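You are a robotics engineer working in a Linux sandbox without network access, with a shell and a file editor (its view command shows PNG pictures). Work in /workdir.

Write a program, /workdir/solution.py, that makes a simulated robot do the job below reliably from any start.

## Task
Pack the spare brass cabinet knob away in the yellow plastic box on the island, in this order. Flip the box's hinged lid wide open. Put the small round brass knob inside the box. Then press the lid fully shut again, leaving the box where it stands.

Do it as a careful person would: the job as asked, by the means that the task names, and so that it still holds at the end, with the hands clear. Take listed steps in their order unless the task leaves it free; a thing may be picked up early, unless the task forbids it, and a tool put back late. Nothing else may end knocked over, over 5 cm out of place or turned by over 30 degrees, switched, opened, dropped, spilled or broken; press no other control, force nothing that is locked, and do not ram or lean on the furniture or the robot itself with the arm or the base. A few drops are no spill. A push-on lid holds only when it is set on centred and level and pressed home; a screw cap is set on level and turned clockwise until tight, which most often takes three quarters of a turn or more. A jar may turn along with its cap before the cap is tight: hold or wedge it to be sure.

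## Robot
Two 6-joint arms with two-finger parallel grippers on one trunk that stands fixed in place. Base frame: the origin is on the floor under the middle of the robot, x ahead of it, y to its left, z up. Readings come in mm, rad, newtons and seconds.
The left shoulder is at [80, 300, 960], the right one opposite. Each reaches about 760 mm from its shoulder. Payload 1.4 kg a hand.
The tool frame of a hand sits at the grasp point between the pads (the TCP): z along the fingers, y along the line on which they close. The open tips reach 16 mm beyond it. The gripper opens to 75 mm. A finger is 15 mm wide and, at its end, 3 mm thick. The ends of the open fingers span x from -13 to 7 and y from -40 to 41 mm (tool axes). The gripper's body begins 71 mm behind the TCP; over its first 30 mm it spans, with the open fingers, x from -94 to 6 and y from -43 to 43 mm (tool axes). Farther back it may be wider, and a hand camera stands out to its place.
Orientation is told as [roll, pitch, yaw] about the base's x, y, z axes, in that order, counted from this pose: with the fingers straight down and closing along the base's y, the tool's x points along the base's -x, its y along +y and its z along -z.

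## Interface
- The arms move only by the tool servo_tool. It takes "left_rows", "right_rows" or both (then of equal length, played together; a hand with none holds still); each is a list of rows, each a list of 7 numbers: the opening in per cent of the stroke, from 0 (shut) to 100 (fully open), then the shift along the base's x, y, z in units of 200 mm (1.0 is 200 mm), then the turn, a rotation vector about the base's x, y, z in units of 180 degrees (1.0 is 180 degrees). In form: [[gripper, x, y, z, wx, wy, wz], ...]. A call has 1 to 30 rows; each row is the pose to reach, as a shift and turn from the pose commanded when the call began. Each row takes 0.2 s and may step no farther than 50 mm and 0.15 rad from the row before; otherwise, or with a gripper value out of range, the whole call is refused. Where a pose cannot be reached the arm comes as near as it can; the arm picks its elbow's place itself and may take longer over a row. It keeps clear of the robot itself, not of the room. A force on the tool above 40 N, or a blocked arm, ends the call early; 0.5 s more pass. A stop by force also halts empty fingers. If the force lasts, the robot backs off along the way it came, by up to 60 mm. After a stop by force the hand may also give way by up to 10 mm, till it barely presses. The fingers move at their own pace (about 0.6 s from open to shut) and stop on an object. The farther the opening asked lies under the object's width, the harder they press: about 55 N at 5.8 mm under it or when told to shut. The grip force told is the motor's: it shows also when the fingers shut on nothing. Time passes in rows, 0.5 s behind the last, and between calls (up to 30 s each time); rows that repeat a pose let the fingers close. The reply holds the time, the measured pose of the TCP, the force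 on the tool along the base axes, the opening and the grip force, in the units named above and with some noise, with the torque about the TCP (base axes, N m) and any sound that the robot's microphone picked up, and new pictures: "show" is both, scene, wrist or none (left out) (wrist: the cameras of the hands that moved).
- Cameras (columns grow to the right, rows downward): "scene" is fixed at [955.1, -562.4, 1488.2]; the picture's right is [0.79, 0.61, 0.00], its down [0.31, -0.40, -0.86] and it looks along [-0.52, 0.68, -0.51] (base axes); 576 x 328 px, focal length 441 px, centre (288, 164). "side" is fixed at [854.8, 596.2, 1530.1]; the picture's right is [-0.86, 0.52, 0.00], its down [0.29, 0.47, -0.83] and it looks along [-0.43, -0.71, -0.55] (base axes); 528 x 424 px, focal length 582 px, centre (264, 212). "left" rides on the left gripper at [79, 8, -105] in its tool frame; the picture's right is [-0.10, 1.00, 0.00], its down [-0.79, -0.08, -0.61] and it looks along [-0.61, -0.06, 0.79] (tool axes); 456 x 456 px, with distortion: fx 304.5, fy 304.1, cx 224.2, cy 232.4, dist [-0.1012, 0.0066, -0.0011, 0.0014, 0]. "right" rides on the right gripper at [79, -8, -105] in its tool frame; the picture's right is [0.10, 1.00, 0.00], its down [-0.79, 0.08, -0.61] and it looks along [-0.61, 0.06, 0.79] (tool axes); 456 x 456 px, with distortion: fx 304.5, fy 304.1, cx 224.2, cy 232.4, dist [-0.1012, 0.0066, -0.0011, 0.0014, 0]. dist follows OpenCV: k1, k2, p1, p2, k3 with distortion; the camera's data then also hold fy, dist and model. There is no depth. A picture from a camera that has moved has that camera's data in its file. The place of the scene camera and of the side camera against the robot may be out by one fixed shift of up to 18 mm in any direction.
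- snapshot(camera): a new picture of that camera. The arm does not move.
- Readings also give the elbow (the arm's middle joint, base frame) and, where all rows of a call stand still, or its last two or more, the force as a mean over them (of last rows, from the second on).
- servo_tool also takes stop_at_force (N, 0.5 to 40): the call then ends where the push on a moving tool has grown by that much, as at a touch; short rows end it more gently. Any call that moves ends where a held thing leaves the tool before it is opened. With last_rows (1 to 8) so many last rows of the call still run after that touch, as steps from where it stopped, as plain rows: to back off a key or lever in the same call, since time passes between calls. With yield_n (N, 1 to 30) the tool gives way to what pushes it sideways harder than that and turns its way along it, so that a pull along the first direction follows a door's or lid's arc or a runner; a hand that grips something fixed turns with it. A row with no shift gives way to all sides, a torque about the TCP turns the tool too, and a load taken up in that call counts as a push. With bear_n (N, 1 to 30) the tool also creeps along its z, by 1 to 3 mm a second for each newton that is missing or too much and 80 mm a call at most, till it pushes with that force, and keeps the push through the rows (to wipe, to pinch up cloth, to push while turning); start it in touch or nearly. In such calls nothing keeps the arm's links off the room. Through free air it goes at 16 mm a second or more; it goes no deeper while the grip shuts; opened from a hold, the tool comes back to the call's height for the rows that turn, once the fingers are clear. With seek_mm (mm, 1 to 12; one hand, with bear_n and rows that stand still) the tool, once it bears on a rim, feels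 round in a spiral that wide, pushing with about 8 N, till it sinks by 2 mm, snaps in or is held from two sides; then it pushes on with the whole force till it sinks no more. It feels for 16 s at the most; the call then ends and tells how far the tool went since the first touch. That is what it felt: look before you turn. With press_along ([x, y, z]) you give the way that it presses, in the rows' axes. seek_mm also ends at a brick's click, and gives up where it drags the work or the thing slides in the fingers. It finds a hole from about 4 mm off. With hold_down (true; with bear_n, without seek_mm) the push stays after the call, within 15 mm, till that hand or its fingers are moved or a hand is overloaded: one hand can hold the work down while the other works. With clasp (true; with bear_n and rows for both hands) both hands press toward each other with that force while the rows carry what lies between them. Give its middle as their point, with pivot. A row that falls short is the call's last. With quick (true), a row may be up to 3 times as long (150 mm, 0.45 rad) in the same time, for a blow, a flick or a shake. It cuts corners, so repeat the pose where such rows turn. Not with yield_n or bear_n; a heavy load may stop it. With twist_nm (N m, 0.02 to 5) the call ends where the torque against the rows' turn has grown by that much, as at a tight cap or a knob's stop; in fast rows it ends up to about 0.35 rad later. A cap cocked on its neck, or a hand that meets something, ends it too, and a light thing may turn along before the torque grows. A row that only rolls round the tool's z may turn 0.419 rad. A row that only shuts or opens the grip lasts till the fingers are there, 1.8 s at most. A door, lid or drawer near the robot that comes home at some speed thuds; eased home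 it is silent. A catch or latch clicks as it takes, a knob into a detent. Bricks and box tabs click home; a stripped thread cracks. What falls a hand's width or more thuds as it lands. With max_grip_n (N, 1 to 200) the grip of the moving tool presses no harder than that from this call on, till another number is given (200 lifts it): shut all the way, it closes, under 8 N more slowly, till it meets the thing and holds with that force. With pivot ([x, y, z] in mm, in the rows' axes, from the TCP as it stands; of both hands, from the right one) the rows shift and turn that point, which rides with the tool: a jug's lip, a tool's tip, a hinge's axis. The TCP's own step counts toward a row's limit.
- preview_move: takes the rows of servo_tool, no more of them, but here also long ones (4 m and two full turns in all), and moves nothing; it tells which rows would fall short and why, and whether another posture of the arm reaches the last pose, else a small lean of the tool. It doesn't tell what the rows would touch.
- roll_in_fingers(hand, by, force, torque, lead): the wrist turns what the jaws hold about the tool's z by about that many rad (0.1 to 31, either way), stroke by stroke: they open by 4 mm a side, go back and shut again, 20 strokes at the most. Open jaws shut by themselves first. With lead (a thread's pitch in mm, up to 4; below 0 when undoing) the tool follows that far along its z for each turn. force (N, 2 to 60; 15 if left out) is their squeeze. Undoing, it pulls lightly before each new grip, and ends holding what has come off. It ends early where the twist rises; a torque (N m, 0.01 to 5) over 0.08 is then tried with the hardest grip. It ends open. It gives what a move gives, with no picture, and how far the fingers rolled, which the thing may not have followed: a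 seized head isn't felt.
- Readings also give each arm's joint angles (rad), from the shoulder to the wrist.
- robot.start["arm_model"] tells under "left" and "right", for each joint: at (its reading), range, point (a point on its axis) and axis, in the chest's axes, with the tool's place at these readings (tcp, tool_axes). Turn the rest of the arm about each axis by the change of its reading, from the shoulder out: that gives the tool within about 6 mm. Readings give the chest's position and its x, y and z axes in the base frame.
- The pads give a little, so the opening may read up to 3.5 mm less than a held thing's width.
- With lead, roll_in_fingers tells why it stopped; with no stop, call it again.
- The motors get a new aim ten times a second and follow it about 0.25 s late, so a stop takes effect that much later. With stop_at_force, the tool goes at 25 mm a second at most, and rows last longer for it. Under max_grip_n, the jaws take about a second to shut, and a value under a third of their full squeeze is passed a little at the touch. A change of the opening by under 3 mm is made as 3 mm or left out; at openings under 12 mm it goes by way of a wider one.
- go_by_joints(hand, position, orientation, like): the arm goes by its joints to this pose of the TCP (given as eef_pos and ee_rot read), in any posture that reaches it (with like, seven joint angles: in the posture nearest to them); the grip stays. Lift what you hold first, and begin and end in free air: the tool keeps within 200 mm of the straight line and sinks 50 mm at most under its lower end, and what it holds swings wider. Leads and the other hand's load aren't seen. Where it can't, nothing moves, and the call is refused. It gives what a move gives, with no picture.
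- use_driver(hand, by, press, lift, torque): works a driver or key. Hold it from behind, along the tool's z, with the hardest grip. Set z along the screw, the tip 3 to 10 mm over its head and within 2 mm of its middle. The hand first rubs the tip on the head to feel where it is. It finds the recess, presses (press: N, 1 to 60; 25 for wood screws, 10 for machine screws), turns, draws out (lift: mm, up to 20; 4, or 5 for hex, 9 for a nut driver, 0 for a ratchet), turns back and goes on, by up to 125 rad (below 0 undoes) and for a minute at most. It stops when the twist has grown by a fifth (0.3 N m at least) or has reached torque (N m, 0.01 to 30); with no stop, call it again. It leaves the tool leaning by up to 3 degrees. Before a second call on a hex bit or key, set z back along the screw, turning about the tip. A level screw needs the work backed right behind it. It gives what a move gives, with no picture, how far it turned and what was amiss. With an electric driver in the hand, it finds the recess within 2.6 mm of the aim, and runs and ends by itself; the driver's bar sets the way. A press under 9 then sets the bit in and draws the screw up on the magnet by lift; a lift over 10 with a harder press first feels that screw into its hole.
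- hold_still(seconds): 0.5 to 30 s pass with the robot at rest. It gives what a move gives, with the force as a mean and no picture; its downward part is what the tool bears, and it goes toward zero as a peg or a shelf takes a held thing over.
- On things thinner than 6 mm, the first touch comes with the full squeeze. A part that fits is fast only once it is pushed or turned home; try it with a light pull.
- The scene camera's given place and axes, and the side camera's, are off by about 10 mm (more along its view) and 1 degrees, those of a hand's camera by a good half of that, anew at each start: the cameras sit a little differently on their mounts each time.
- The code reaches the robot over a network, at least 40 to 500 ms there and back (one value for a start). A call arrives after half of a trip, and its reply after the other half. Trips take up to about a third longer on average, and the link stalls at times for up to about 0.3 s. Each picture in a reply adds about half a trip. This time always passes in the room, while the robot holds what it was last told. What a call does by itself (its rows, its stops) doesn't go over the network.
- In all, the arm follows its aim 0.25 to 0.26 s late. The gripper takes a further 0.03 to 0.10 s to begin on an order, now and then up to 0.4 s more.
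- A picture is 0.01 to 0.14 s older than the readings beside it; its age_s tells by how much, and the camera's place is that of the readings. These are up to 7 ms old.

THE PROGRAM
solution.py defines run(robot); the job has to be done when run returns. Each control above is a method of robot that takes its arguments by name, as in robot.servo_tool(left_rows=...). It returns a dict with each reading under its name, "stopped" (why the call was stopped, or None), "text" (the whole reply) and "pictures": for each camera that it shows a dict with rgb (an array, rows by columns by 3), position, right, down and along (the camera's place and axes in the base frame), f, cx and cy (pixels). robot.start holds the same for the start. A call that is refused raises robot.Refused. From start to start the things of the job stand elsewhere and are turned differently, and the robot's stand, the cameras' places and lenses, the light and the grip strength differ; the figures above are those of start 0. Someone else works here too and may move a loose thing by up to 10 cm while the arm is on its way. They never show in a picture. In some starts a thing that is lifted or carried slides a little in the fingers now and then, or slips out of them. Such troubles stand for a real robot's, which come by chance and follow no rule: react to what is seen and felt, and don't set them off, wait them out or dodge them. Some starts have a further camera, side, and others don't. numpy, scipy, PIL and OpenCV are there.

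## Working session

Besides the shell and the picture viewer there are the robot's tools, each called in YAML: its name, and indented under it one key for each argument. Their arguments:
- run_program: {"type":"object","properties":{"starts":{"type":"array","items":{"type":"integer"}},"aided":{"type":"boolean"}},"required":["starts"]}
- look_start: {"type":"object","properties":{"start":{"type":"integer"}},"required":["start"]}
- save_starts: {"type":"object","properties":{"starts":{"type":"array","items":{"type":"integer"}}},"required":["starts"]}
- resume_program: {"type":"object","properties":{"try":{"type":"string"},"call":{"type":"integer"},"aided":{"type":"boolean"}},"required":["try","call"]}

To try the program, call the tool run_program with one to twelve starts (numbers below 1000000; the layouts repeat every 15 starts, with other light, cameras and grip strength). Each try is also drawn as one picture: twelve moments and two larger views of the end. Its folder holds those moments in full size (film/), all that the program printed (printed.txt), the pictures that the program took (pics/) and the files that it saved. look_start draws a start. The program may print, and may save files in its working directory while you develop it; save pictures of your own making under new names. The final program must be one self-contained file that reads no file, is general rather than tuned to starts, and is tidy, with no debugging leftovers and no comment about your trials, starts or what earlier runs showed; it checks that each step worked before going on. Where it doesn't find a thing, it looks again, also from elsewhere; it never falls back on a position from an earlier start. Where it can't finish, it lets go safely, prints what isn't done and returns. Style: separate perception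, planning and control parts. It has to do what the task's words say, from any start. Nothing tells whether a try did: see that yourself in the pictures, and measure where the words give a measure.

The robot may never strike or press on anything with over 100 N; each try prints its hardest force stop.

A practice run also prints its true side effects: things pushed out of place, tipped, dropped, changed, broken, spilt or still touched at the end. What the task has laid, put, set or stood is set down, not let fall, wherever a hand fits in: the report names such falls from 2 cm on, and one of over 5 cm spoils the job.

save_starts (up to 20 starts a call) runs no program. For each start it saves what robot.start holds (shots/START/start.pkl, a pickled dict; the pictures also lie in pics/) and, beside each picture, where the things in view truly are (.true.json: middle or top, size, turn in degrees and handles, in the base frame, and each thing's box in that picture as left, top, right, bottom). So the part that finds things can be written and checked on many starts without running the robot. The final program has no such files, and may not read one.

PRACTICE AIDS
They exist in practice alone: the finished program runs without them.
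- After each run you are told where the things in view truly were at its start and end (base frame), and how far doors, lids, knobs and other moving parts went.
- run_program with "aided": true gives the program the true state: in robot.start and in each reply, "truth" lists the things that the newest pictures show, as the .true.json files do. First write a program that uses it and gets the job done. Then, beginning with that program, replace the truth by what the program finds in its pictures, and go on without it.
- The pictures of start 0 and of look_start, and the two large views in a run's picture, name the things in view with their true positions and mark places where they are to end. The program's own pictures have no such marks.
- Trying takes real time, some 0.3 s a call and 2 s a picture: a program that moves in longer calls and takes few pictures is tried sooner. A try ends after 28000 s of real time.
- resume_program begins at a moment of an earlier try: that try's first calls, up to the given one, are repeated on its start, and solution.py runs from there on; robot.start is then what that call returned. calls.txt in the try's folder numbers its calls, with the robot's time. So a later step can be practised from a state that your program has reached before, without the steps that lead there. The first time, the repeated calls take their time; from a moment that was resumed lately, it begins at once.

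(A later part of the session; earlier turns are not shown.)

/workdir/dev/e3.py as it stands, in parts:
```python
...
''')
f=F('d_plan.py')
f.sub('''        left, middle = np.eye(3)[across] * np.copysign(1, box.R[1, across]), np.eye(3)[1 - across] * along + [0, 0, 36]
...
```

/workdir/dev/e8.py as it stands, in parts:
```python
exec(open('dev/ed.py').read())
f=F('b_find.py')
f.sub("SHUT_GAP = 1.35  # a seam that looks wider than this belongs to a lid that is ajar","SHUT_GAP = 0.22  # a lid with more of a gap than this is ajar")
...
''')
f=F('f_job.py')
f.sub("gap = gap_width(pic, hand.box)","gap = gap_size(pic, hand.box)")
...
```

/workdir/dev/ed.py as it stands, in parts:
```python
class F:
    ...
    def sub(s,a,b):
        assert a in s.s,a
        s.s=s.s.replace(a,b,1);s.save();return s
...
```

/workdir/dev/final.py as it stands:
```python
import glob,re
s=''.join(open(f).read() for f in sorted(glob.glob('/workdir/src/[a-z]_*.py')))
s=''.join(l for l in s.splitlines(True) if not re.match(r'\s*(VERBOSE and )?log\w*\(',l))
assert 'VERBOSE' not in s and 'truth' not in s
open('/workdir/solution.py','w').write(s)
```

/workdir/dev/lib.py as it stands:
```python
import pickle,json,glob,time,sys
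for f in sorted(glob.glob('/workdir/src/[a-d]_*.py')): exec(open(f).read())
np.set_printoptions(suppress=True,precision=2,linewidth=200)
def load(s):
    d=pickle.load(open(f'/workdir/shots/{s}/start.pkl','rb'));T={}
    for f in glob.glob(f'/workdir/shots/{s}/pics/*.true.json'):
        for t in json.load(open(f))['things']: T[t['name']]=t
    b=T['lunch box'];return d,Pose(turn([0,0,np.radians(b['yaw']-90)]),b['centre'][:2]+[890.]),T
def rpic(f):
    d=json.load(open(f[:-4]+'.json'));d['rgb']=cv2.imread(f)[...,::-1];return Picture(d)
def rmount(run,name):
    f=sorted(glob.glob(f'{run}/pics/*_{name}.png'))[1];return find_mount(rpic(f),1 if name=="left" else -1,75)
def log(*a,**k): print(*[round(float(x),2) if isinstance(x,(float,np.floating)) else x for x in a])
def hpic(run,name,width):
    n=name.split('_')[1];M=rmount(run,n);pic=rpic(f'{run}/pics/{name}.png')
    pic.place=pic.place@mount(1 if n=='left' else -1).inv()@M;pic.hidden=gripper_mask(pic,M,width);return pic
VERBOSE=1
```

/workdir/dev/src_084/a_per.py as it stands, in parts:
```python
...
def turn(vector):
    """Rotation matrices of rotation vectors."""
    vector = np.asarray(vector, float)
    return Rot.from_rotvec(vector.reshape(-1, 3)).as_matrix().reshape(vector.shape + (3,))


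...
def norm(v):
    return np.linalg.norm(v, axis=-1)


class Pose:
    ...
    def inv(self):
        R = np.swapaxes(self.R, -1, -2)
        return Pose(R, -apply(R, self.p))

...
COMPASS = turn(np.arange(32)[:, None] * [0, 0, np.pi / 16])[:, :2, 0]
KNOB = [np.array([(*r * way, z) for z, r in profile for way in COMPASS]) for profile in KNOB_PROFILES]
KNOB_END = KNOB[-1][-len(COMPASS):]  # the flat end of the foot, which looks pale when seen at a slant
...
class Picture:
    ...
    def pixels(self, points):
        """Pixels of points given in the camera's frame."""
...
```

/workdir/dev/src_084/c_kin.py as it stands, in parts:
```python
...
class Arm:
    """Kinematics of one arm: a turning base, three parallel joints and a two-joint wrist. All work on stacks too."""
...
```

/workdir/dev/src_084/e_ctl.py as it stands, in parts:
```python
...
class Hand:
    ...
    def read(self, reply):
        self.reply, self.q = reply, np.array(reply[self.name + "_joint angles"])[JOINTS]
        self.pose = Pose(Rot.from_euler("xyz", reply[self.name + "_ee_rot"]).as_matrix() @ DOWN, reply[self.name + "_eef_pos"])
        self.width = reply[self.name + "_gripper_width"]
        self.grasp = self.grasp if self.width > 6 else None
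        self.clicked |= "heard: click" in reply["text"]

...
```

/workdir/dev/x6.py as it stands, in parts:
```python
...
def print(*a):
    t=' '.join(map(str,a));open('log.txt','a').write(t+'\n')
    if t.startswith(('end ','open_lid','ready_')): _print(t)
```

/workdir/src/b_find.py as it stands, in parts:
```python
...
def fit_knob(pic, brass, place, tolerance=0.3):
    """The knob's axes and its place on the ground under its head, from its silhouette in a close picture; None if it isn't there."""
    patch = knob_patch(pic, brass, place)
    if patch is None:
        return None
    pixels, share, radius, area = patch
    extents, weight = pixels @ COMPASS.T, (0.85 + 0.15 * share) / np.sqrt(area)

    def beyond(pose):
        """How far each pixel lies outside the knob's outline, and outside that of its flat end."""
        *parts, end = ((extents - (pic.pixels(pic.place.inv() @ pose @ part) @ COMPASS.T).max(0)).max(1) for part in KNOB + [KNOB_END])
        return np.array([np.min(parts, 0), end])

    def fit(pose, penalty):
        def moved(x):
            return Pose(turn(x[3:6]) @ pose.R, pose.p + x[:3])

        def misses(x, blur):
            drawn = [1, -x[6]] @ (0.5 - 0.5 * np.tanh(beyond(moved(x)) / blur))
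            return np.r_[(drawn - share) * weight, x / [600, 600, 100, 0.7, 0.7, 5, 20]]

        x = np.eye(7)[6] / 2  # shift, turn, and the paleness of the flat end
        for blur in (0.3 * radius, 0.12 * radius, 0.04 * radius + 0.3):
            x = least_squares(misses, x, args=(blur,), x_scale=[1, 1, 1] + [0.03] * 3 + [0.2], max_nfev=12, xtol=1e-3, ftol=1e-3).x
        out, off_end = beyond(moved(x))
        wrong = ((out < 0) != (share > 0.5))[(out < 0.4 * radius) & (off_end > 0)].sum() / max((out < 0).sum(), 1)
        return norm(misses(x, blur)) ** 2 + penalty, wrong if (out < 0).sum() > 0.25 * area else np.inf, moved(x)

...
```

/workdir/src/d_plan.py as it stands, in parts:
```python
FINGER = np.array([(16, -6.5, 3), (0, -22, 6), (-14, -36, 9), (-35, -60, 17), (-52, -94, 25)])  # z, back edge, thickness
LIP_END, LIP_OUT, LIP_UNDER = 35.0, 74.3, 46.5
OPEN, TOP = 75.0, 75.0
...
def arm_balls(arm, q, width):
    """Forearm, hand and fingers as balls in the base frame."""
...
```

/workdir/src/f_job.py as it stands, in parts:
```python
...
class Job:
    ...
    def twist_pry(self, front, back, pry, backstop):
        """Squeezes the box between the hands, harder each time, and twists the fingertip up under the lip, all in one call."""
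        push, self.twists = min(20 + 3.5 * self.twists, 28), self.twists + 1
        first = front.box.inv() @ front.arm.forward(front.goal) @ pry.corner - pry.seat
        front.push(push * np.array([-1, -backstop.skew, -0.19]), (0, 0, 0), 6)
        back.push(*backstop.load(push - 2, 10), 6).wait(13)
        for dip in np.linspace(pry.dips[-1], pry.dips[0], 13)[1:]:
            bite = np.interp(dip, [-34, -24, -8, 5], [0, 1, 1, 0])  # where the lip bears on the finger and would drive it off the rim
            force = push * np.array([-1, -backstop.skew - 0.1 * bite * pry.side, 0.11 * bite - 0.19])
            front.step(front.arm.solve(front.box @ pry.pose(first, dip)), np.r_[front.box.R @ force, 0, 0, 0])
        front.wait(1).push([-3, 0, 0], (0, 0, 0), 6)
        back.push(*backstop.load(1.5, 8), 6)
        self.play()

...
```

run_program:
  starts: [136,94,139,77,76,80,82,34,37,65]
  aided: true

```text
start 136: the program ran to its end; ended at 303 s after 139 calls; force stops 0; side effects: none; picture: runs/085_start136/film.png
truly, at the start (base frame, mm): lunch box lid middle [487.0, 127.0, 957.0], turned to -0.0 degrees (shut 0.0, open 105.0); brass cabinet knob middle [563.0, -275.0, 903.0], turned 121.0 degrees; lunch box middle [489.0, 128.0, 911.0], turned -68.0 degrees; shelf edge with loose banding middle [710.0, 350.0, 899.0], turned 90.0 degrees; undrilled drawer front middle [740.0, -320.0, 899.0], turned 88.0 degrees
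truly, at the end (base frame, mm): lunch box lid middle [489.0, 128.0, 957.0], turned to -0.0 degrees (shut 0.0, open 105.0); brass cabinet knob middle [507.0, 104.0, 907.0], turned 139.0 degrees; lunch box middle [491.0, 129.0, 912.0], turned -68.0 degrees; shelf edge with loose banding middle [710.0, 350.0, 899.0], turned 90.0 degrees; undrilled drawer front middle [740.0, -320.0, 899.0], turned 88.0 degrees
truly, parts that move: lunch box lid turns from 0 (shut) to 105 (open) degrees: -0 at the start, -0 to 105 on the way, -0 at the end
pried 1 0.05 -0.91  |box -2,0,1 -1d lid 2.4
pack_knob: stopped in row 6 (right hand): the held thing left the tool; the commanded pose is now the measured one
  failed  |box 2,0,1 0d lid 105.0
REALIGN right True [-3.   0.7 -1. ]
REALIGN left True [ 0.1  0.5 -2. ]
Done: the knob is in the box and the lid is latched.

start 94: the program ran to its end; ended at 311 s after 152 calls; force stops 1, the hardest at 40 N; side effects: none; picture: runs/085_start94/film.png
truly, at the start (base frame, mm): lunch box lid middle [440.0, -27.0, 957.0], turned to -0.0 degrees (shut 0.0, open 105.0); brass cabinet knob middle [570.0, -206.0, 903.0], turned 2.0 degrees; lunch box middle [440.0, -30.0, 911.0], turned 170.0 degrees; shelf edge with loose banding middle [710.0, 350.0, 899.0], turned 90.0 degrees; undrilled drawer front middle [740.0, -320.0, 899.0], turned 88.0 degrees
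truly, at the end (base frame, mm): lunch box lid middle [433.0, -27.0, 957.0], turned to -0.0 degrees (shut 0.0, open 105.0); brass cabinet knob middle [421.0, -50.0, 907.0], turned 55.0 degrees; lunch box middle [433.0, -30.0, 912.0], turned 168.0 degrees; shelf edge with loose banding middle [710.0, 350.0, 899.0], turned 90.0 degrees; undrilled drawer front middle [740.0, -320.0, 899.0], turned 88.0 degrees
truly, parts that move: lunch box lid turns from 0 (shut) to 105 (open) degrees: -0 at the start, -0 to 105 on the way, -0 at the end; right pull hole mark slides from 0 (shut) to 18 (open) mm: 0 at the start, 0 to 0 on the way, 0 at the end
pried 1 0.05 -1.72  |box -6,6,1 -2d lid 2.5
pack_knob: stopped in row 7 (right hand): the held thing left the tool; the commanded pose is now the measured one
  failed  |box -7,1,1 -2d lid 105.0
REALIGN right True [-3.4 -0.4 -0.4]
REALIGN left True [ 1.7  0.4 -1.1]
shut_lid: stopped in row 9 (left hand): the force on the tool passed its limit at 40 N (the readings are from after the stop); the commanded pose is n
  failed  |box -7,0,1 -2d lid -0.0 heard: click
REALIGN left True [-5.8  4.  -2.9]
REALIGN right True [-0.3 -0.1 -0. ]
Done: the knob is in the box and the lid is latched.

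start 139: the program ran to its end; ended at 266 s after 120 calls; force stops 0; side effects: none; picture: runs/085_start139/film.png
truly, at the start (base frame, mm): lunch box lid middle [440.0, -27.0, 957.0], turned to -0.0 degrees (shut 0.0, open 105.0); brass cabinet knob middle [570.0, -206.0, 903.0], turned 2.0 degrees; lunch box middle [440.0, -30.0, 911.0], turned 170.0 degrees; shelf edge with loose banding middle [710.0, 350.0, 899.0], turned 90.0 degrees; undrilled drawer front middle [740.0, -320.0, 899.0], turned 88.0 degrees
truly, at the end (base frame, mm): lunch box lid middle [430.0, -30.0, 957.0], turned to -0.0 degrees (shut 0.0, open 105.0); brass cabinet knob middle [439.0, -42.0, 907.0], turned -43.0 degrees; lunch box middle [430.0, -33.0, 912.0], turned 167.0 degrees; shelf edge with loose banding middle [710.0, 350.0, 899.0], turned 90.0 degrees; undrilled drawer front middle [740.0, -320.0, 899.0], turned 88.0 degrees
truly, parts that move: lunch box lid turns from 0 (shut) to 105 (open) degrees: -0 at the start, -0 to 105 on the way, -0 at the end; right pull hole mark slides from 0 (shut) to 18 (open) mm: 0 at the start, 0 to 0 on the way, 0 at the end
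pried 1 0.05 -1.94  |box -10,4,1 -3d lid 2.5
Done: the knob is in the box and the lid is latched.

start 77: the program ran to its end; ended at 286 s after 126 calls; force stops 1, the hardest at 40 N; side effects: none; picture: runs/085_start77/film.png
truly, at the start (base frame, mm): lunch box lid middle [510.0, 93.0, 957.0], turned to -0.0 degrees (shut 0.0, open 105.0); brass cabinet knob middle [580.0, -242.0, 903.0], turned 169.0 degrees; lunch box middle [510.0, 90.0, 911.0], turned -178.0 degrees; shelf edge with loose banding middle [710.0, 250.0, 899.0], turned 90.0 degrees; undrilled drawer front middle [740.0, -420.0, 899.0], turned 88.0 degrees
truly, at the end (base frame, mm): lunch box lid middle [510.0, 89.0, 957.0], turned to -0.0 degrees (shut 0.0, open 105.0); brass cabinet knob middle [487.0, 85.0, 907.0], turned -171.0 degrees; lunch box middle [509.0, 86.0, 912.0], turned 178.0 degrees; shelf edge with loose banding middle [710.0, 250.0, 899.0], turned 90.0 degrees; undrilled drawer front middle [740.0, -420.0, 899.0], turned 88.0 degrees
truly, parts that move: lunch box lid turns from 0 (shut) to 105 (open) degrees: -0 at the start, -0 to 105 on the way, -0 at the end
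pried 1 0.05 -3.47  |box 0,3,0 -4d lid 2.5
shut_lid: stopped in row 10 (left hand): the force on the tool passed its limit at 40 N (the readings are from after the stop); the commanded pose is 
  failed  |box 0,-4,1 -4d lid -0.0 heard: click
REALIGN left True [-11.2   1.5  -8.2]
REALIGN right True [-0.  -0.3 -0.1]
Done: the knob is in the box and the lid is latched.

start 76: the program ran to its end; ended at 259 s after 125 calls; force stops 0; side effects: none; picture: runs/085_start76/film.png
truly, at the start (base frame, mm): lunch box lid middle [487.0, 127.0, 957.0], turned to -0.0 degrees (shut 0.0, open 105.0); brass cabinet knob middle [563.0, -275.0, 903.0], turned 121.0 degrees; lunch box middle [489.0, 128.0, 911.0], turned -68.0 degrees; shelf edge with loose banding middle [710.0, 350.0, 899.0], turned 90.0 degrees; undrilled drawer front middle [740.0, -320.0, 899.0], turned 88.0 degrees
truly, at the end (base frame, mm): lunch box lid middle [477.0, 121.0, 957.0], turned to -0.0 degrees (shut 0.0, open 105.0); brass cabinet knob middle [474.0, 119.0, 907.0], turned 147.0 degrees; lunch box middle [480.0, 122.0, 912.0], turned -68.0 degrees; shelf edge with loose banding middle [710.0, 350.0, 899.0], turned 90.0 degrees; undrilled drawer front middle [740.0, -320.0, 899.0], turned 88.0 degrees
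truly, parts that move: lunch box lid turns from 0 (shut) to 105 (open) degrees: -0 at the start, -0 to 105 on the way, -0 at the end
pried 1 0.05 0.93  |box -14,-8,1 0d lid 2.3
Done: the knob is in the box and the lid is latched.

start 80: the program ran to its end; ended at 249 s after 104 calls; force stops 1, the hardest at 40 N; side effects: none; picture: runs/085_start80/film.png
truly, at the start (base frame, mm): lunch box lid middle [535.0, 6.0, 957.0], turned to -0.0 degrees (shut 0.0, open 105.0); brass cabinet knob middle [534.0, -195.0, 903.0], turned -131.0 degrees; lunch box middle [536.0, 8.0, 911.0], turned -32.0 degrees
truly, at the end (base frame, mm): lunch box lid middle [534.0, 8.0, 957.0], turned to -0.0 degrees (shut 0.0, open 105.0); brass cabinet knob middle [537.0, 12.0, 907.0], turned -134.0 degrees; lunch box middle [535.0, 10.0, 912.0], turned -26.0 degrees; shelf edge with loose banding middle [760.0, 350.0, 899.0], turned 90.0 degrees
truly, parts that move: lunch box lid turns from 0 (shut) to 105 (open) degrees: -0 at the start, -0 to 105 on the way, -0 at the end
pried 1 0.05 6.88  |box -8,-9,1 6d lid 2.5
shut_lid: stopped in row 9 (right hand): the force on the tool passed its limit at 40 N (the readings are from after the stop); the commanded pose is 
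  failed  |box 0,2,1 6d lid -0.0 heard: click
REALIGN right True [-6.2 -0.  -5. ]
REALIGN left True [ 0.1 -1.4  1.7]
Done: the knob is in the box and the lid is latched.

start 82: the program ran to its end; ended at 261 s after 118 calls; force stops 0; side effects: none; picture: runs/085_start82/film.png
truly, at the start (base frame, mm): lunch box lid middle [620.0, 90.0, 957.0], turned to -0.0 degrees (shut 0.0, open 105.0); brass cabinet knob middle [512.0, -326.0, 903.0], turned -98.0 degrees; lunch box middle [622.0, 88.0, 911.0], turned -129.0 degrees; shelf edge with loose banding middle [810.0, 250.0, 899.0], turned 90.0 degrees
truly, at the end (base frame, mm): lunch box lid middle [613.0, 92.0, 957.0], turned to -0.0 degrees (shut 0.0, open 105.0); brass cabinet knob middle [615.0, 92.0, 907.0], turned -21.0 degrees; lunch box middle [615.0, 90.0, 912.0], turned -127.0 degrees
truly, parts that move: lunch box lid turns from 0 (shut) to 105 (open) degrees: -0 at the start, -0 to 105 on the way, -0 at the end
relay 0.79 1.61 right
pried 1 0.05 1.47  |box -11,4,1 1d lid 2.4
Done: the knob is in the box and the lid is latched.

start 34: the program ran to its end; ended at 229 s after 99 calls; force stops 0; side effects: none; picture: runs/085_start34/film.png
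truly, at the start (base frame, mm): lunch box lid middle [440.0, -27.0, 957.0], turned to -0.0 degrees (shut 0.0, open 105.0); brass cabinet knob middle [570.0, -206.0, 903.0], turned 2.0 degrees; lunch box middle [440.0, -30.0, 911.0], turned 170.0 degrees; shelf edge with loose banding middle [710.0, 350.0, 899.0], turned 90.0 degrees; undrilled drawer front middle [740.0, -320.0, 899.0], turned 88.0 degrees
truly, at the end (base frame, mm): lunch box lid middle [432.0, -24.0, 957.0], turned to -0.0 degrees (shut 0.0, open 105.0); brass cabinet knob middle [434.0, -31.0, 907.0], turned -36.0 degrees; lunch box middle [431.0, -26.0, 912.0], turned 170.0 degrees; shelf edge with loose banding middle [710.0, 350.0, 899.0], turned 90.0 degrees; undrilled drawer front middle [740.0, -320.0, 899.0], turned 88.0 degrees
truly, parts that move: lunch box lid turns from 0 (shut) to 105 (open) degrees: -0 at the start, -0 to 105 on the way, -0 at the end; right pull hole mark slides from 0 (shut) to 18 (open) mm: 0 at the start, 0 to 0 on the way, 0 at the end
pried 1 0.05 0.05  |box -8,9,1 -1d lid 2.4
Done: the knob is in the box and the lid is latched.

start 37: the program ran to its end; ended at 272 s after 122 calls; force stops 1, the hardest at 40 N; side effects: none; picture: runs/085_start37/film.png
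truly, at the start (base frame, mm): lunch box lid middle [620.0, 90.0, 957.0], turned to -0.0 degrees (shut 0.0, open 105.0); brass cabinet knob middle [512.0, -326.0, 903.0], turned -98.0 degrees; lunch box middle [622.0, 88.0, 911.0], turned -129.0 degrees; shelf edge with loose banding middle [810.0, 250.0, 899.0], turned 90.0 degrees
truly, at the end (base frame, mm): lunch box lid middle [621.0, 88.0, 957.0], turned to -0.0 degrees (shut 0.0, open 105.0); brass cabinet knob middle [627.0, 88.0, 907.0], turned -53.0 degrees; lunch box middle [624.0, 87.0, 912.0], turned -129.0 degrees
truly, parts that move: lunch box lid turns from 0 (shut) to 105 (open) degrees: -0 at the start, -0 to 105 on the way, -0 at the end
relay 0.87 1.62 right
pried 1 0.05 -0.02  |box 0,0,1 0d lid 2.4
shut_lid: stopped in row 8 (left hand): the force on the tool passed its limit at 40 N (the readings are from after the stop); the commanded pose is n
  failed  |box 2,-2,1 0d lid -0.0 heard: click
REALIGN left True [-8.9 -0.1 -4. ]
REALIGN right True [ 2.1 -0.6  0.1]
Done: the knob is in the box and the lid is latched.

start 65: the program ran to its end; ended at 277 s after 112 calls; force stops 0; side effects: none; picture: runs/085_start65/film.png
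truly, at the start (base frame, mm): lunch box lid middle [535.0, 6.0, 957.0], turned to -0.0 degrees (shut 0.0, open 105.0); brass cabinet knob middle [534.0, -195.0, 903.0], turned -131.0 degrees; lunch box middle [536.0, 8.0, 911.0], turned -32.0 degrees
truly, at the end (base frame, mm): lunch box lid middle [528.0, 4.0, 957.0], turned to -0.0 degrees (shut 0.0, open 105.0); brass cabinet knob middle [569.0, -37.0, 907.0], turned -113.0 degrees; lunch box middle [529.0, 6.0, 912.0], turned -28.0 degrees; shelf edge with loose banding middle [760.0, 350.0, 899.0], turned 90.0 degrees
truly, parts that move: lunch box lid turns from 0 (shut) to 105 (open) degrees: -0 at the start, -0 to 105 on the way, -0 at the end
pried 1 0.05 5.09  |box -14,-13,1 5d lid 2.5
Done: the knob is in the box and the lid is latched.
```

```bash
cd /workdir; for d in runs/08[45]*; do echo "$(basename $d) $(grep -E '^  press|^shut_lid' $d/log.txt | sed 's/|box.*lid//; s/stopped in //; s/(.*//; s/  */ /g' | tr '\n' ';')"; done | cut -c1-230; grep -h "at knob\|grip" runs/085_start136/log.txt runs/085_start94/log.txt | cut -c1-90
```

```text
084_start126  press 12 [-3. 1. -2.7] 2.6; press 17 [-4. 2.3 -2.6] 2.6; press 22 [ 7.5 -3.7 1.7] -0.0 heard: click;
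084_start130  press 12 [ 7.7 -3.4 4. ] 2.5;shut_lid: row 10 ;
084_start131  press 12 [-6.1 -4.3 -3.6] -0.0;
084_start132  press 12 [ 0. 0.9 -1.1] 2.5; press 17 [-0.2 -0.5 -3.2] -0.0 heard: click;
084_start133  press 12 [-4. 0.6 -3.5] -0.0;
084_start134  press 12 [-2. 0.6 -2.5] 2.6; press 17 [-4.4 0.6 -2. ] 2.6; press 22 [ 1.1 0.5 -1.2] -0.0 heard: click;
084_start135  press 12 [-5.2 2.6 -3.6] 2.6; press 17 [-6.5 3.2 -4.3] 2.6; press 22 [-2.1 0.9 -1.7] -0.0 heard: click;
084_start136  press 12 [-2.8 1. -2.6] -0.0;
084_start137  press 12 [-1.2 0.8 -1.3] 2.6; press 17 [ 2.4 -1.4 0.2] 2.6;shut_lid: row 8 ;
084_start138  press 12 [ 2.4 -0.4 1.2] 2.6; press 17 [ 5.3 -2.4 1.9] 2.6; press 22 [-2.3 1.5 -2.6] -0.0 heard: click;
084_start139  press 12 [-3.7 3.2 -4.3] 2.5;shut_lid: row 10 ;
084_start94  press 12 [ 0.6 -1.3 -1.2] 2.5; press 17 [-4.5 4.7 -4.3] -0.0 heard: click;
085_start136  press 12 [ 5. -2.4 2.8] -0.0;
085_start139  press 12 [ 1.2 -0.8 -0.4] 2.6; press 17 [ 5. -5.2 2.5] -0.0 heard: click;
085_start34  press 12 [-4.5 3.2 -3.3] -0.0;
085_start37  press 12 [-9.1 3.6 -3.4] 2.6;shut_lid: row 8 ;
085_start65  press 12 [-1.6 -0.6 -0.9] -0.0;
085_start76  press 12 [-6.5 4.5 -3.4] -0.0;
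085_start77  press 12 [-1.7 1.7 -2.1] 2.6; press 17 [ 3.5 -3.1 1.4] 2.6;shut_lid: row 10 ;
085_start80  press 12 [-2.2 -2. -0.8] 2.6;shut_lid: row 9 ;
085_start82  press 12 [-2.3 0.4 -2.8] -0.0;
085_start94  press 12 [-6.2 3.3 -4.7] 2.6;shut_lid: row 9 ;
  at knob [-0.3 -1.3 18. ] [-0.4  0.  -0.9]  |box 2,0,1 0d lid 105.0
  at knob [-0.5 -0.  -3. ] [-0.4  0.  -0.9]  |box 2,0,1 0d lid 105.0
  at knob [-1.4  0.5 -0.3] [-0.4  0.  -0.9]  |box 2,0,1 0d lid 105.0
  grip 16.5  |box 2,0,1 0d lid 105.0
  at knob [-1.4  0.3 20. ] [-0.2 -0.  -1. ]  |box 2,0,1 0d lid 105.0
  at knob [0.3 0.3 0.4] [-0.3 -0.  -1. ]  |box 2,0,1 0d lid 105.0
  grip 16.2  |box 2,0,1 0d lid 105.0
  at knob [-2.4  0.3 18.6] [-0.5 -0.  -0.8]  |box -7,1,1 -2d lid 105.0
  at knob [-1.6 -0.1 -0.7] [-0.5 -0.  -0.9]  |box -7,1,1 -2d lid 105.0
  grip 16.2  |box -7,1,1 -2d lid 105.0
  at knob [-1.2  1.5 14.8] [ 0.2 -0.9  0.3]  |box -7,1,1 -2d lid 105.0
  at knob [-2.4  0.1 -1.4] [ 0.2 -0.9  0.3]  |box -7,1,1 -2d lid 105.0
  grip 25.2  |box -7,1,1 -2d lid 105.0
```

```bash
cd /workdir; cat > dev/s77.py <<'EOF'
exec(open('/workdir/dev/lib.py').read())
import re
for run in sorted(glob.glob('runs/08[45]*')):
    s=int(run.split('start')[1]);d,b0,T=load(s%15);A={n[0]:Arm(d,n) for n in ('left','right')};best=(999,)
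    for l in open(run+'/trace.txt'):
        q=np.array(eval(re.search(r' q (\[.*?\])',l)[1]));P,r=arm_balls(A[l.split()[1]],q,48)
        for n,t in T.items():
            if 'lunch' in n or 'knob' in n or 'size' not in t or 'centre' not in t: continue
            X=(P-t['centre'])@turn([0,0,np.radians(t['yaw'])]);dd=norm(np.maximum(np.abs(X)-np.array(t['size'])/2,0))-r
            best=min(best,(round(dd.min()),n,l.split()[0],l.split()[1],int(dd.argmin())))
    print(run[5:],best)
print(T['undrilled drawer front'])
EOF
python3 dev/s77.py
```

```text
084_start126 (122, 'shelf edge with loose banding', '264.5', 'l', 30)
084_start130 (40, 'shelf edge with loose banding', '88.8', 'l', 30)
084_start131 (69, 'undrilled drawer front', '141.1', 'r', 7)
084_start132 (73, 'undrilled drawer front', '220.4', 'r', 31)
084_start133 (108, 'undrilled drawer front', '48.1', 'r', 7)
084_start134 (999,)
084_start135 (77, 'undrilled drawer front', '61.4', 'r', 7)
084_start136 (63, 'shelf edge with loose banding', '558.2', 'l', 30)
084_start137 (94, 'shelf edge with loose banding', '96.6', 'l', 30)
084_start138 (99, 'shelf edge with loose banding', '87.0', 'l', 30)
084_start139 (64, 'undrilled drawer front', '157.9', 'r', 15)
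084_start94 (32, 'undrilled drawer front', '267.8', 'r', 7)
085_start136 (85, 'shelf edge with loose banding', '254.0', 'l', 30)
085_start139 (72, 'undrilled drawer front', '161.1', 'r', 7)
085_start34 (74, 'undrilled drawer front', '143.3', 'r', 15)
085_start37 (111, 'shelf edge with loose banding', '193.1', 'l', 6)
085_start65 (999,)
085_start76 (90, 'undrilled drawer front', '175.3', 'r', 15)
085_start77 (92, 'shelf edge with loose banding', '125.3', 'l', 30)
085_start80 (999,)
085_start82 (123, 'shelf edge with loose banding', '190.9', 'l', 6)
085_start94 (57, 'undrilled drawer front', '201.6', 'r', 15)
{'name': 'undrilled drawer front', 'centre': [740.0, -320.0, 899.0], 'size': [330.0, 150.0, 19.0], 'yaw': 88.0, 'tilt': 0, 'foot_top_z': [890.0, 909.0]}
```

```bash
cd /workdir; python3 dev/final.py; wc solution.py; awk 'length>130{print FILENAME": "FNR": "length}' solution.py; python3 -m pyflakes solution.py 2>&1 | head; sed -n 1,72p solution.py; python3 - <<'EOF'
import re,ast
s=open('/workdir/solution.py').read()
t=ast.parse(s)
names=set()
for n in ast.walk(t):
    if isinstance(n,(ast.FunctionDef,ast.ClassDef)): names.add(n.name)
    if isinstance(n,ast.Name) and isinstance(n.ctx,ast.Store): names.add(n.id)
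    if isinstance(n,ast.Attribute) and isinstance(n.ctx,ast.Store): names.add(n.attr)
    if isinstance(n,ast.arg): names.add(n.arg)
print([n for n in names if len(re.findall(r'\b'+n+r'\b',s))<2])
# locals assigned but unused
for f in ast.walk(t):
    if isinstance(f,ast.FunctionDef):
        st={n.id for n in ast.walk(f) if isinstance(n,ast.Name) and isinstance(n.ctx,ast.Store)}|{a.arg for a in f.args.args}
        ld={n.id for n in ast.walk(f) if isinstance(n,ast.Name) and isinstance(n.ctx,ast.Load)}
        u=st-ld-{'_','self'}
        if u: print(f.name,u)
EOF
```

```text
  1982  13344 103047 solution.py
solution.py: 549: 133
solution.py: 558: 135
solution.py: 571: 131
solution.py: 1718: 134
python3.13: No module named pyflakes
"""Packs the brass knob away in the yellow box: unlatch the lid, swing it open, set the knob in, press the lid shut.

The file has five parts: geometry, perception, planning, control, and the job that uses them. Lengths are in mm.
"""
import contextlib
import re

import cv2
import numpy as np
from scipy.ndimage import convolve1d, gaussian_filter, map_coordinates
from scipy.optimize import least_squares
from scipy.spatial.transform import Rotation as Rot


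# ----------------------------------------------------------------------------------------------------------------
# Geometry: poses, and the shapes of the box, the knob and the fingers
# ----------------------------------------------------------------------------------------------------------------

def unit(v):
    return v / np.maximum(np.linalg.norm(v, axis=-1, keepdims=True), 1e-12)


def turn(vector):
    """Rotation matrices of rotation vectors."""
    vector = np.asarray(vector, float)
    return Rot.from_rotvec(vector.reshape(-1, 3)).as_matrix().reshape(vector.shape + (3,))


def rotvec(R):
    return Rot.from_matrix(R).as_rotvec()


def apply(R, v):
    return (R @ np.asarray(v, float)[..., None])[..., 0]


def norm(v):
    return np.linalg.norm(v, axis=-1)


class Pose:
    """A rigid placement, or a stack of them: points map as R @ x + p."""

    def __init__(self, R=np.eye(3), p=(0, 0, 0)):
        self.R, self.p = np.array(R, float), np.array(p, float)

    def __matmul__(self, other):
        if isinstance(other, Pose):
            return Pose(self.R @ other.R, apply(self.R, other.p) + self.p)
        points = np.asarray(other, float)
        return points @ np.swapaxes(self.R, -1, -2) + (self.p if points.ndim == 1 else self.p[..., None, :])

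    def __getitem__(self, index):
        return Pose(self.R[index], self.p[index])

    def inv(self):
        R = np.swapaxes(self.R, -1, -2)
        return Pose(R, -apply(R, self.p))

    def shifted(self, d):
        return Pose(self.R, self.p + d)

    def turned(self, vector, centre):
        R = turn(vector)
        return Pose(R @ self.R, centre + apply(R, self.p - centre))


def holding(R, point, place):
    """The pose with axes R that has one of its own points at a place."""
    return Pose(R, place - apply(R, point))


['__getitem__', '__matmul__', 'LIP_UNDER', 'run']
```

```bash
cd /workdir; python3 - <<'EOF'
exec(open('dev/ed.py').read())
d=F('d_plan.py');d.sub('LIP_END, LIP_OUT, LIP_UNDER = 35.0, 74.3, 46.5','LIP_END, LIP_OUT = 35.0, 74.3')
f=F('b_find.py')
f.sub('''"""The knob's axes and its place on the ground under its head, from its silhouette in a close picture; None if it isn't there."""''',
'''"""The knob's axes and the place on the ground under its head, from its silhouette; None if it isn't there."""''')
f.sub('''        *parts, end = ((extents - (pic.pixels(pic.place.inv() @ pose @ part) @ COMPASS.T).max(0)).max(1) for part in KNOB + [KNOB_END])
''','''        outlines = (pic.pixels(pic.place.inv() @ pose @ part) for part in KNOB + [KNOB_END])
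        *parts, end = ((extents - (outline @ COMPASS.T).max(0)).max(1) for outline in outlines)
''')
f.sub('''        x = np.eye(7)[6] / 2  # shift, turn, and the paleness of the flat end
''','''        x, scale = np.r_[np.zeros(6), 0.5], [1, 1, 1, 0.03, 0.03, 0.03, 0.2]  # shift, turn, and the flat end's paleness
''')
f.sub("x_scale=[1, 1, 1] + [0.03] * 3 + [0.2], max_nfev","x_scale=scale, max_nfev")
j=F('f_job.py')
j.sub("  # where the lip bears on the finger and would drive it off the rim","  # where the lip would drive the finger off the rim")
EOF
python3 dev/final.py; awk 'length>130{print FNR": "length}' solution.py; sed -n 118,365p src/a_per.py
```

```text
# ----------------------------------------------------------------------------------------------------------------
# Perception: pictures in, places out
# ----------------------------------------------------------------------------------------------------------------

class Picture:
    """A picture with its lens, its place and the colour maps that the finders use."""

    def __init__(self, data):
        self.rgb = np.asarray(data["rgb"])
        axes = np.array([data["right"], data["down"], data["along"]], float).T
        self.place = Pose(Rot.from_matrix(axes).as_matrix(), data["position"])
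        self.f = np.array([data["f"], data.get("fy", data["f"])], float)
        self.centre = np.array([data["cx"], data["cy"]], float) - 0.5
        self.dist = np.array(data.get("dist", np.zeros(5)), float)
        self.size = np.array(self.rgb.shape[1::-1])
        self.colour = cv2.GaussianBlur(self.rgb.astype(np.float32), (0, 0), 0.6)
        r, g, b = np.moveaxis(cv2.GaussianBlur(self.colour, (0, 0), 0.6) + 6, -1, 0)
        self.yellow = (g - b - 1.5 * np.maximum(r - g, 0) - 2 * np.maximum(g - r, 0)) / np.maximum(r, g)
        self.chroma = np.stack([np.log(r / g), np.log(b / g), np.log(g)], -1)
        self.light = np.log(self.colour[..., :2].mean(-1) + 8)
        self.hidden = np.zeros(self.rgb.shape[:2], np.uint8)

    def pixels(self, points):
        """Pixels of points given in the camera's frame."""
        u = np.clip(points[..., :2] / np.maximum(points[..., 2:], 5), -20, 20)
        k1, k2, p1, p2 = self.dist[:4]
        x, y = u[..., 0], u[..., 1]
        r2 = np.minimum(x * x + y * y, 2.5)
        d = np.stack([2 * p1 * x * y + p2 * (r2 + 2 * x * x), p1 * (r2 + 2 * y * y) + 2 * p2 * x * y], -1)
        return (u * (1 + k1 * r2 + k2 * r2 * r2)[..., None] + d) * self.f + self.centre

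    def rays(self, pixels):
        """Directions, with unit depth in the camera's frame, of pixels."""
        pixels = np.asarray(pixels, float)
        u = np.concatenate([(pixels - self.centre) / self.f, np.ones(pixels.shape[:-1] + (1,))], -1)
        for _ in range(6):
            u[..., :2] += (pixels - self.pixels(u * 100)) / self.f
        return u

    def sample(self, image, pixels):
        """Values of a map at pixels; NaN outside the picture and behind the gripper."""
        if image.ndim == 3:
            return np.stack([self.sample(image[..., k], pixels) for k in range(image.shape[2])], -1)
        at = [pixels[..., 1], pixels[..., 0]]
        values = map_coordinates(image, at, order=1, cval=np.nan)
        return np.where(map_coordinates(self.hidden, at, order=0) > 0, np.nan, values)

    def fill(self, *outlines):
        mask = np.zeros(self.rgb.shape[:2], np.uint8)
        for outline in outlines:
            cv2.fillPoly(mask, [np.round(outline).astype(np.int32)], 1)
        return mask

    def hide(self, centres, radii):
        """Marks the pixels behind these balls (base frame) as hidden."""
        X = self.place.inv() @ centres
        for x, pixel, r in zip(X, self.pixels(X), radii):
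            if x[2] > max(r, 0.4 * norm(x)):
                cv2.circle(self.hidden, tuple(int(v) for v in pixel), int(self.f[0] * r / x[2]), 1, -1)


def grow(mask, px):
    """A mask widened by so many pixels, or narrowed if below zero."""
    kernel = cv2.getStructuringElement(cv2.MORPH_ELLIPSE, (2 * abs(int(px)) + 1,) * 2)
    return (cv2.dilate if px > 0 else cv2.erode)(mask.astype(np.uint8), kernel) > 0


def likeness(pic, inside, outside):
    """For each pixel, the chance that its colour is one of those inside rather than outside."""
    shape = (32, 32, 8)
    cell = (pic.chroma - [-0.3, -2.4, 2.0]) / [1.0, 2.8, 3.7] * shape
    cell = np.clip(cell, 0, np.array(shape) - 1)
    index = np.ravel_multi_index(np.moveaxis(np.round(cell).astype(int), -1, 0), shape)
    a, b = (gaussian_filter(np.bincount(index[m], minlength=np.prod(shape)).reshape(shape) / max(m.sum(), 1), 0.9)
            for m in (inside, outside))
    return map_coordinates((a + 1e-7) / (a + b + 3e-7), np.moveaxis(cell, -1, 0), order=1)


def outline(pic, seen, body, spacing=4):
    """Points and directions, in the body's frame, along the outline of a convex body."""
    X = seen @ body
    body, X = body[X[:, 2] > 8], X[X[:, 2] > 8]
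    if len(X) < 4:
        return np.zeros((0, 3)), np.zeros((0, 3))
    hull = cv2.convexHull((1000 * X[:, :2] / X[:, 2:]).astype(np.float32), returnPoints=False)[:, 0]
    return resample(body[hull], spacing * max(np.median(X[:, 2]), 80) / pic.f[0])


def search_lines(pic, X, D, reach, zoom=1.0):
    """Pixel lines across the edges through points X with directions D (camera frame); zoom spreads their samples."""
    p = pic.pixels(X)
    t = unit(pic.pixels(X + 0.5 * D) - p)
    normal = np.c_[t[:, 1], -t[:, 0]] * np.reshape(zoom, (-1, 1))
    steps = np.arange(-reach - 4, reach + 4.01, 0.5)
    return p[:, None] + normal[:, None] * steps[None, :, None], normal


def find_borders(pic, chance, X, D, reach):
    """Where the box's colour ends on each search line, which lines have such a place, and which could show one."""
    lines, normal = search_lines(pic, X, D, reach)
    c = pic.sample(chance, lines)
    total = np.pad(np.cumsum(np.nan_to_num(c, nan=0.5), 1), ((0, 0), (1, 0)))
    step = (total[:, 8:-9] - total[:, :-17] - total[:, 17:] + total[:, 9:-8]) / 8
    at = (step - 0.2 * np.abs(np.linspace(-1, 1, step.shape[1]))).argmax(1)
    row = np.arange(len(X))
    near = pic.sample(pic.colour, lines[row[:, None], at[:, None] + np.arange(17)])
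    inner, outer = near[:, 1:4].mean(1), near[:, -4:-1].mean(1)
    d = (inner - outer)[:, None]
    share = np.clip(((near[:, 2:-2] - outer[:, None]) * d).sum(2) / ((d * d).sum(2) + 1e-6), 0, 1)
    found = lines[row, at + 8] + normal * (0.5 * share.sum(1) - 3.25)[:, None]
    visible = np.isfinite(c[:, c.shape[1] // 2])
    glare = (pic.sample(pic.colour[..., 2], lines[:, c.shape[1] // 2 - 8]) > 170) & (reach < 8)
    return found, (step[row, at] > 0.5) & np.isfinite(found).all(1) & ~glare, visible & ~glare


def find_dark_line(pic, chance, X, D, reach, width):
    """Where a dark line on the box, thin (0) or this wide, crosses each search line."""
    zoom = np.maximum(width * pic.f[0] / np.maximum(X[:, 2], 60) / 3, 1)
    lines, normal = search_lines(pic, X, D, int(reach / zoom.mean()) + 1 if width else reach, zoom)
    light, c = pic.sample(pic.light, lines), pic.sample(chance, lines)
    light = convolve1d(light, np.ones(7) / 7) if width else light
    depth = np.minimum(light[:, 2:-14], light[:, 14:-2]) - light[:, 8:-8]
    depth = np.nan_to_num(depth * (np.minimum(c[:, :-16], c[:, 16:]) > 0.4))
    at = (depth * (1 - 0.4 * np.abs(np.linspace(-1, 1, depth.shape[1])))).argmax(1)
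    row = np.arange(len(X))
    a, b, c = (light[row, at + k] for k in (7, 8, 9))
    found = lines[row, at + 8] + normal * np.clip(0.25 * (a - c) / np.maximum(a + c - 2 * b, 1e-6), -0.5, 0.5)[:, None]
    return found, (depth[row, at] > 0.05) & np.isfinite(found).all(1)


class Fit:
    """The box as a picture shows it. count points of its edges match the picture, which is the share support of them."""

    def __init__(self, pic, pose, angle, count, support):
        self.pic, self.pose, self.angle, self.count, self.support = pic, pose, angle, count, support


def box_edges(pic, seen, angle, reach):
    """Matches the box's outline and seam with the picture: model points, directions, on-lid flags and rays."""
    shut = abs(angle) < 0.01
    parts = [(Pose(), np.vstack([BASE, LID]))] if shut else [(Pose(), BASE), (lid_pose(angle), LID)]
    rims = [outline(pic, seen @ place, body) for place, body in parts]
    masks = [pic.fill(pic.pixels(seen @ place @ rim[0])) if len(rim[0]) else pic.fill() for (place, _), rim in zip(parts, rims)]
    whole, free = np.maximum.reduce(masks), pic.hidden == 0
    inside = grow(whole, -min(reach, 6) - 1) & (pic.yellow > (0.1 if reach > 6 else 0.0)) & free
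    outside = grow(whole, reach + 40) & ~grow(whole, min(reach, 8) + 1) & (pic.yellow < 0.16) & free
    if inside.sum() < 30:
        return None
    chance = likeness(pic, inside, outside)
    matches, tried = [], 0
    for k, ((place, _), (P, D)) in enumerate(zip(parts, rims)):
        if not shut and len(P):
            other_part = grow(masks[1 - k], 3 + (angle > 1) * 7 * pic.f[0] / norm(seen.p))
            keep = pic.sample(other_part.astype(float), pic.pixels(seen @ place @ P)) == 0
            P, D = P[keep], D[keep]
        if len(P):
            found, good, visible = find_borders(pic, chance, seen @ place @ P, D @ (seen @ place).R.T, reach)
            matches.append((P[good], D[good], np.full(good.sum(), k == 1), found[good]))
            tried += visible.sum()
    if angle < 0.1 and norm(seen.p) / pic.f[0] < 1.5:
        seam = lid_pose(angle / 2) @ SEAM
        facing = -(unit(seen @ seam) * (np.cross(SEAM_DIR, [0, 0, 1]) @ seen.R.T)).sum(1) > 0.25
        facing &= (np.abs(seam[:, 1]) > 40) & (shut | (seam[:, 0] > 40))
        if facing.any():
            P, D = seam[facing], SEAM_DIR[facing]
            found, good = find_dark_line(pic, chance, seen @ P, D @ seen.R.T, reach, 140 * angle)
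            matches.append((P[good], D[good], np.zeros(good.sum(), bool), found[good]))
            tried += good.sum()
    if not matches:
        return None
    P, D, on_lid, found = (np.concatenate(part) for part in zip(*matches))
    return P, D, on_lid, pic.rays(found), tried


def fit_box(pic, guess, angle=0.0, shift=15.0, tilt=0.05, yaw=0.1, swing=0.0, reaches=(30, 18, 10, 6, 4, 3)):
    """Refines the box's pose (and, with swing, the lid's angle). shift, tilt, yaw, swing: how unsure the guess is."""
    sigma = np.array([shift, shift, shift, tilt, tilt, yaw, max(swing, 1e-6)])
    x, start, fit = np.zeros(7), pic.place.inv() @ guess, None

    def seen(x):
        return start @ Pose(turn(x[3:6]), x[:3])

    def misses(x):
        lid = lid_pose(angle + x[6])
        X = seen(x) @ np.where(on_lid[:, None], lid @ P, P)
        plane = np.cross(X, np.where(on_lid[:, None], D @ lid.R.T, D) @ seen(x).R.T)
        return pic.f[0] * (plane * rays).sum(1) / np.linalg.norm(plane[:, :2], axis=1)

    for reach in reaches:
        edges = box_edges(pic, seen(x), angle + x[6], reach)
        if edges is None or len(edges[0]) < 12:
            return None
        P, D, on_lid, rays, tried = edges
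        for scale in np.array([1, 0.6, 0.4, 0.25, 0.2]) * reach:
            r = misses(x)
            J = np.stack([(misses(x + 1e-3 * d) - r) / 1e-3 for d in np.diag(sigma)], 1)
            w = 0.5 / (1 + (r / scale) ** 2) ** 2 / max(scale, 0.8) ** 2
            H = J.T @ (J * w[:, None]) + np.eye(7)
            x -= sigma * np.linalg.solve(H, J.T @ (w * r) + x / sigma)
        count = int((np.abs(misses(x)) < 1.2).sum())
        fit = Fit(pic, pic.place @ seen(x), angle + x[6], count, count / max(tried, 1))
    return fit


def mount(side):
    """The hand camera's nominal place in the tool frame; side is +1 on the left hand, -1 on the right."""
    axes = np.array([[-0.097 * side, 0.995, 0], [-0.787, -0.077 * side, -0.612], [-0.609, -0.059 * side, 0.791]])
    return Pose(Rot.from_matrix(axes.T).as_matrix(), [79, 7.7 * side, -105])


def finger_edges(width):
    """Points and directions along the outlines of both fingers, in the tool frame."""
    P, D = resample(FINGER_EDGE, 1.0)
    n = int(np.linalg.norm(np.diff(FINGER_EDGE, axis=0), axis=1).sum())
    P, D = P[:n] + [0, width / 2, 0], D[:n]
    return np.vstack([P, P * [1, -1, 1]]), np.vstack([D, D * [1, -1, 1]])


def find_mount(pic, side, width):
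    """The camera's true place in the tool frame, from the outline of the fingers in its picture."""
    (P, D), nominal = finger_edges(width), mount(side)
    gx, gy = (cv2.Sobel(np.log(pic.colour + 12), cv2.CV_32F, *d) / 8 for d in ((1, 0), (0, 1)))
    X, D = nominal.inv() @ P, D @ nominal.R
    normal = search_lines(pic, X, D, 0)[1]
    sector = np.round(np.arctan2(normal[:, 1], normal[:, 0]) % np.pi / (np.pi / 12)).astype(int) % 12
    edge = np.stack([np.minimum(np.abs(gx * np.cos(a) + gy * np.sin(a)), 0.2).mean(-1) for a in np.arange(12) * np.pi / 12])

    def strength(maps, x):
        px = pic.pixels(X[None] + x[:, None, :3] + np.cross(x[:, None, 3:] / 300, X[None]))
        return map_coordinates(maps, [np.broadcast_to(sector, px.shape[:2]), px[..., 1], px[..., 0]], order=1).mean(1)

    best = np.zeros(6)
    for span, n, blur in ((18, 25, 1.5), (2.4, 9, 0.7), (0.6, 7, 0.5)):
        grid = np.stack(np.meshgrid(*[np.linspace(-span, span, n)] * 3), -1).reshape(-1, 3)
        maps = gaussian_filter(edge, (0, blur, blur))
        for trial in (np.c_[grid, 0 * grid], np.linspace(-8, 8, 33)[:, None] * np.eye(6)[5]):
            best = (best + trial)[strength(maps, best + trial).argmax()]
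    return nominal @ Pose(turn(best[3:] / 300), best[:3]).inv()


def gripper_mask(pic, camera, width):
    """The part of a hand camera's picture that its own gripper covers."""
    finger = FINGER_EDGE[:-1].tolist() + [(-48, 0, -35), (-94, 0, -62), (6.5, 0, -75), (6.5, 26, -75), (6.5, 26, -52)]
    finger = np.array(finger) + [0, width / 2, 0]
    mask = pic.fill(*(pic.pixels(camera.inv() @ (finger * [1, s, 1])) for s in (1, -1)))
    mask[int(pic.pixels(camera.inv() @ np.array([6.5, 0, -58]))[1]) - 15:] = 1
```

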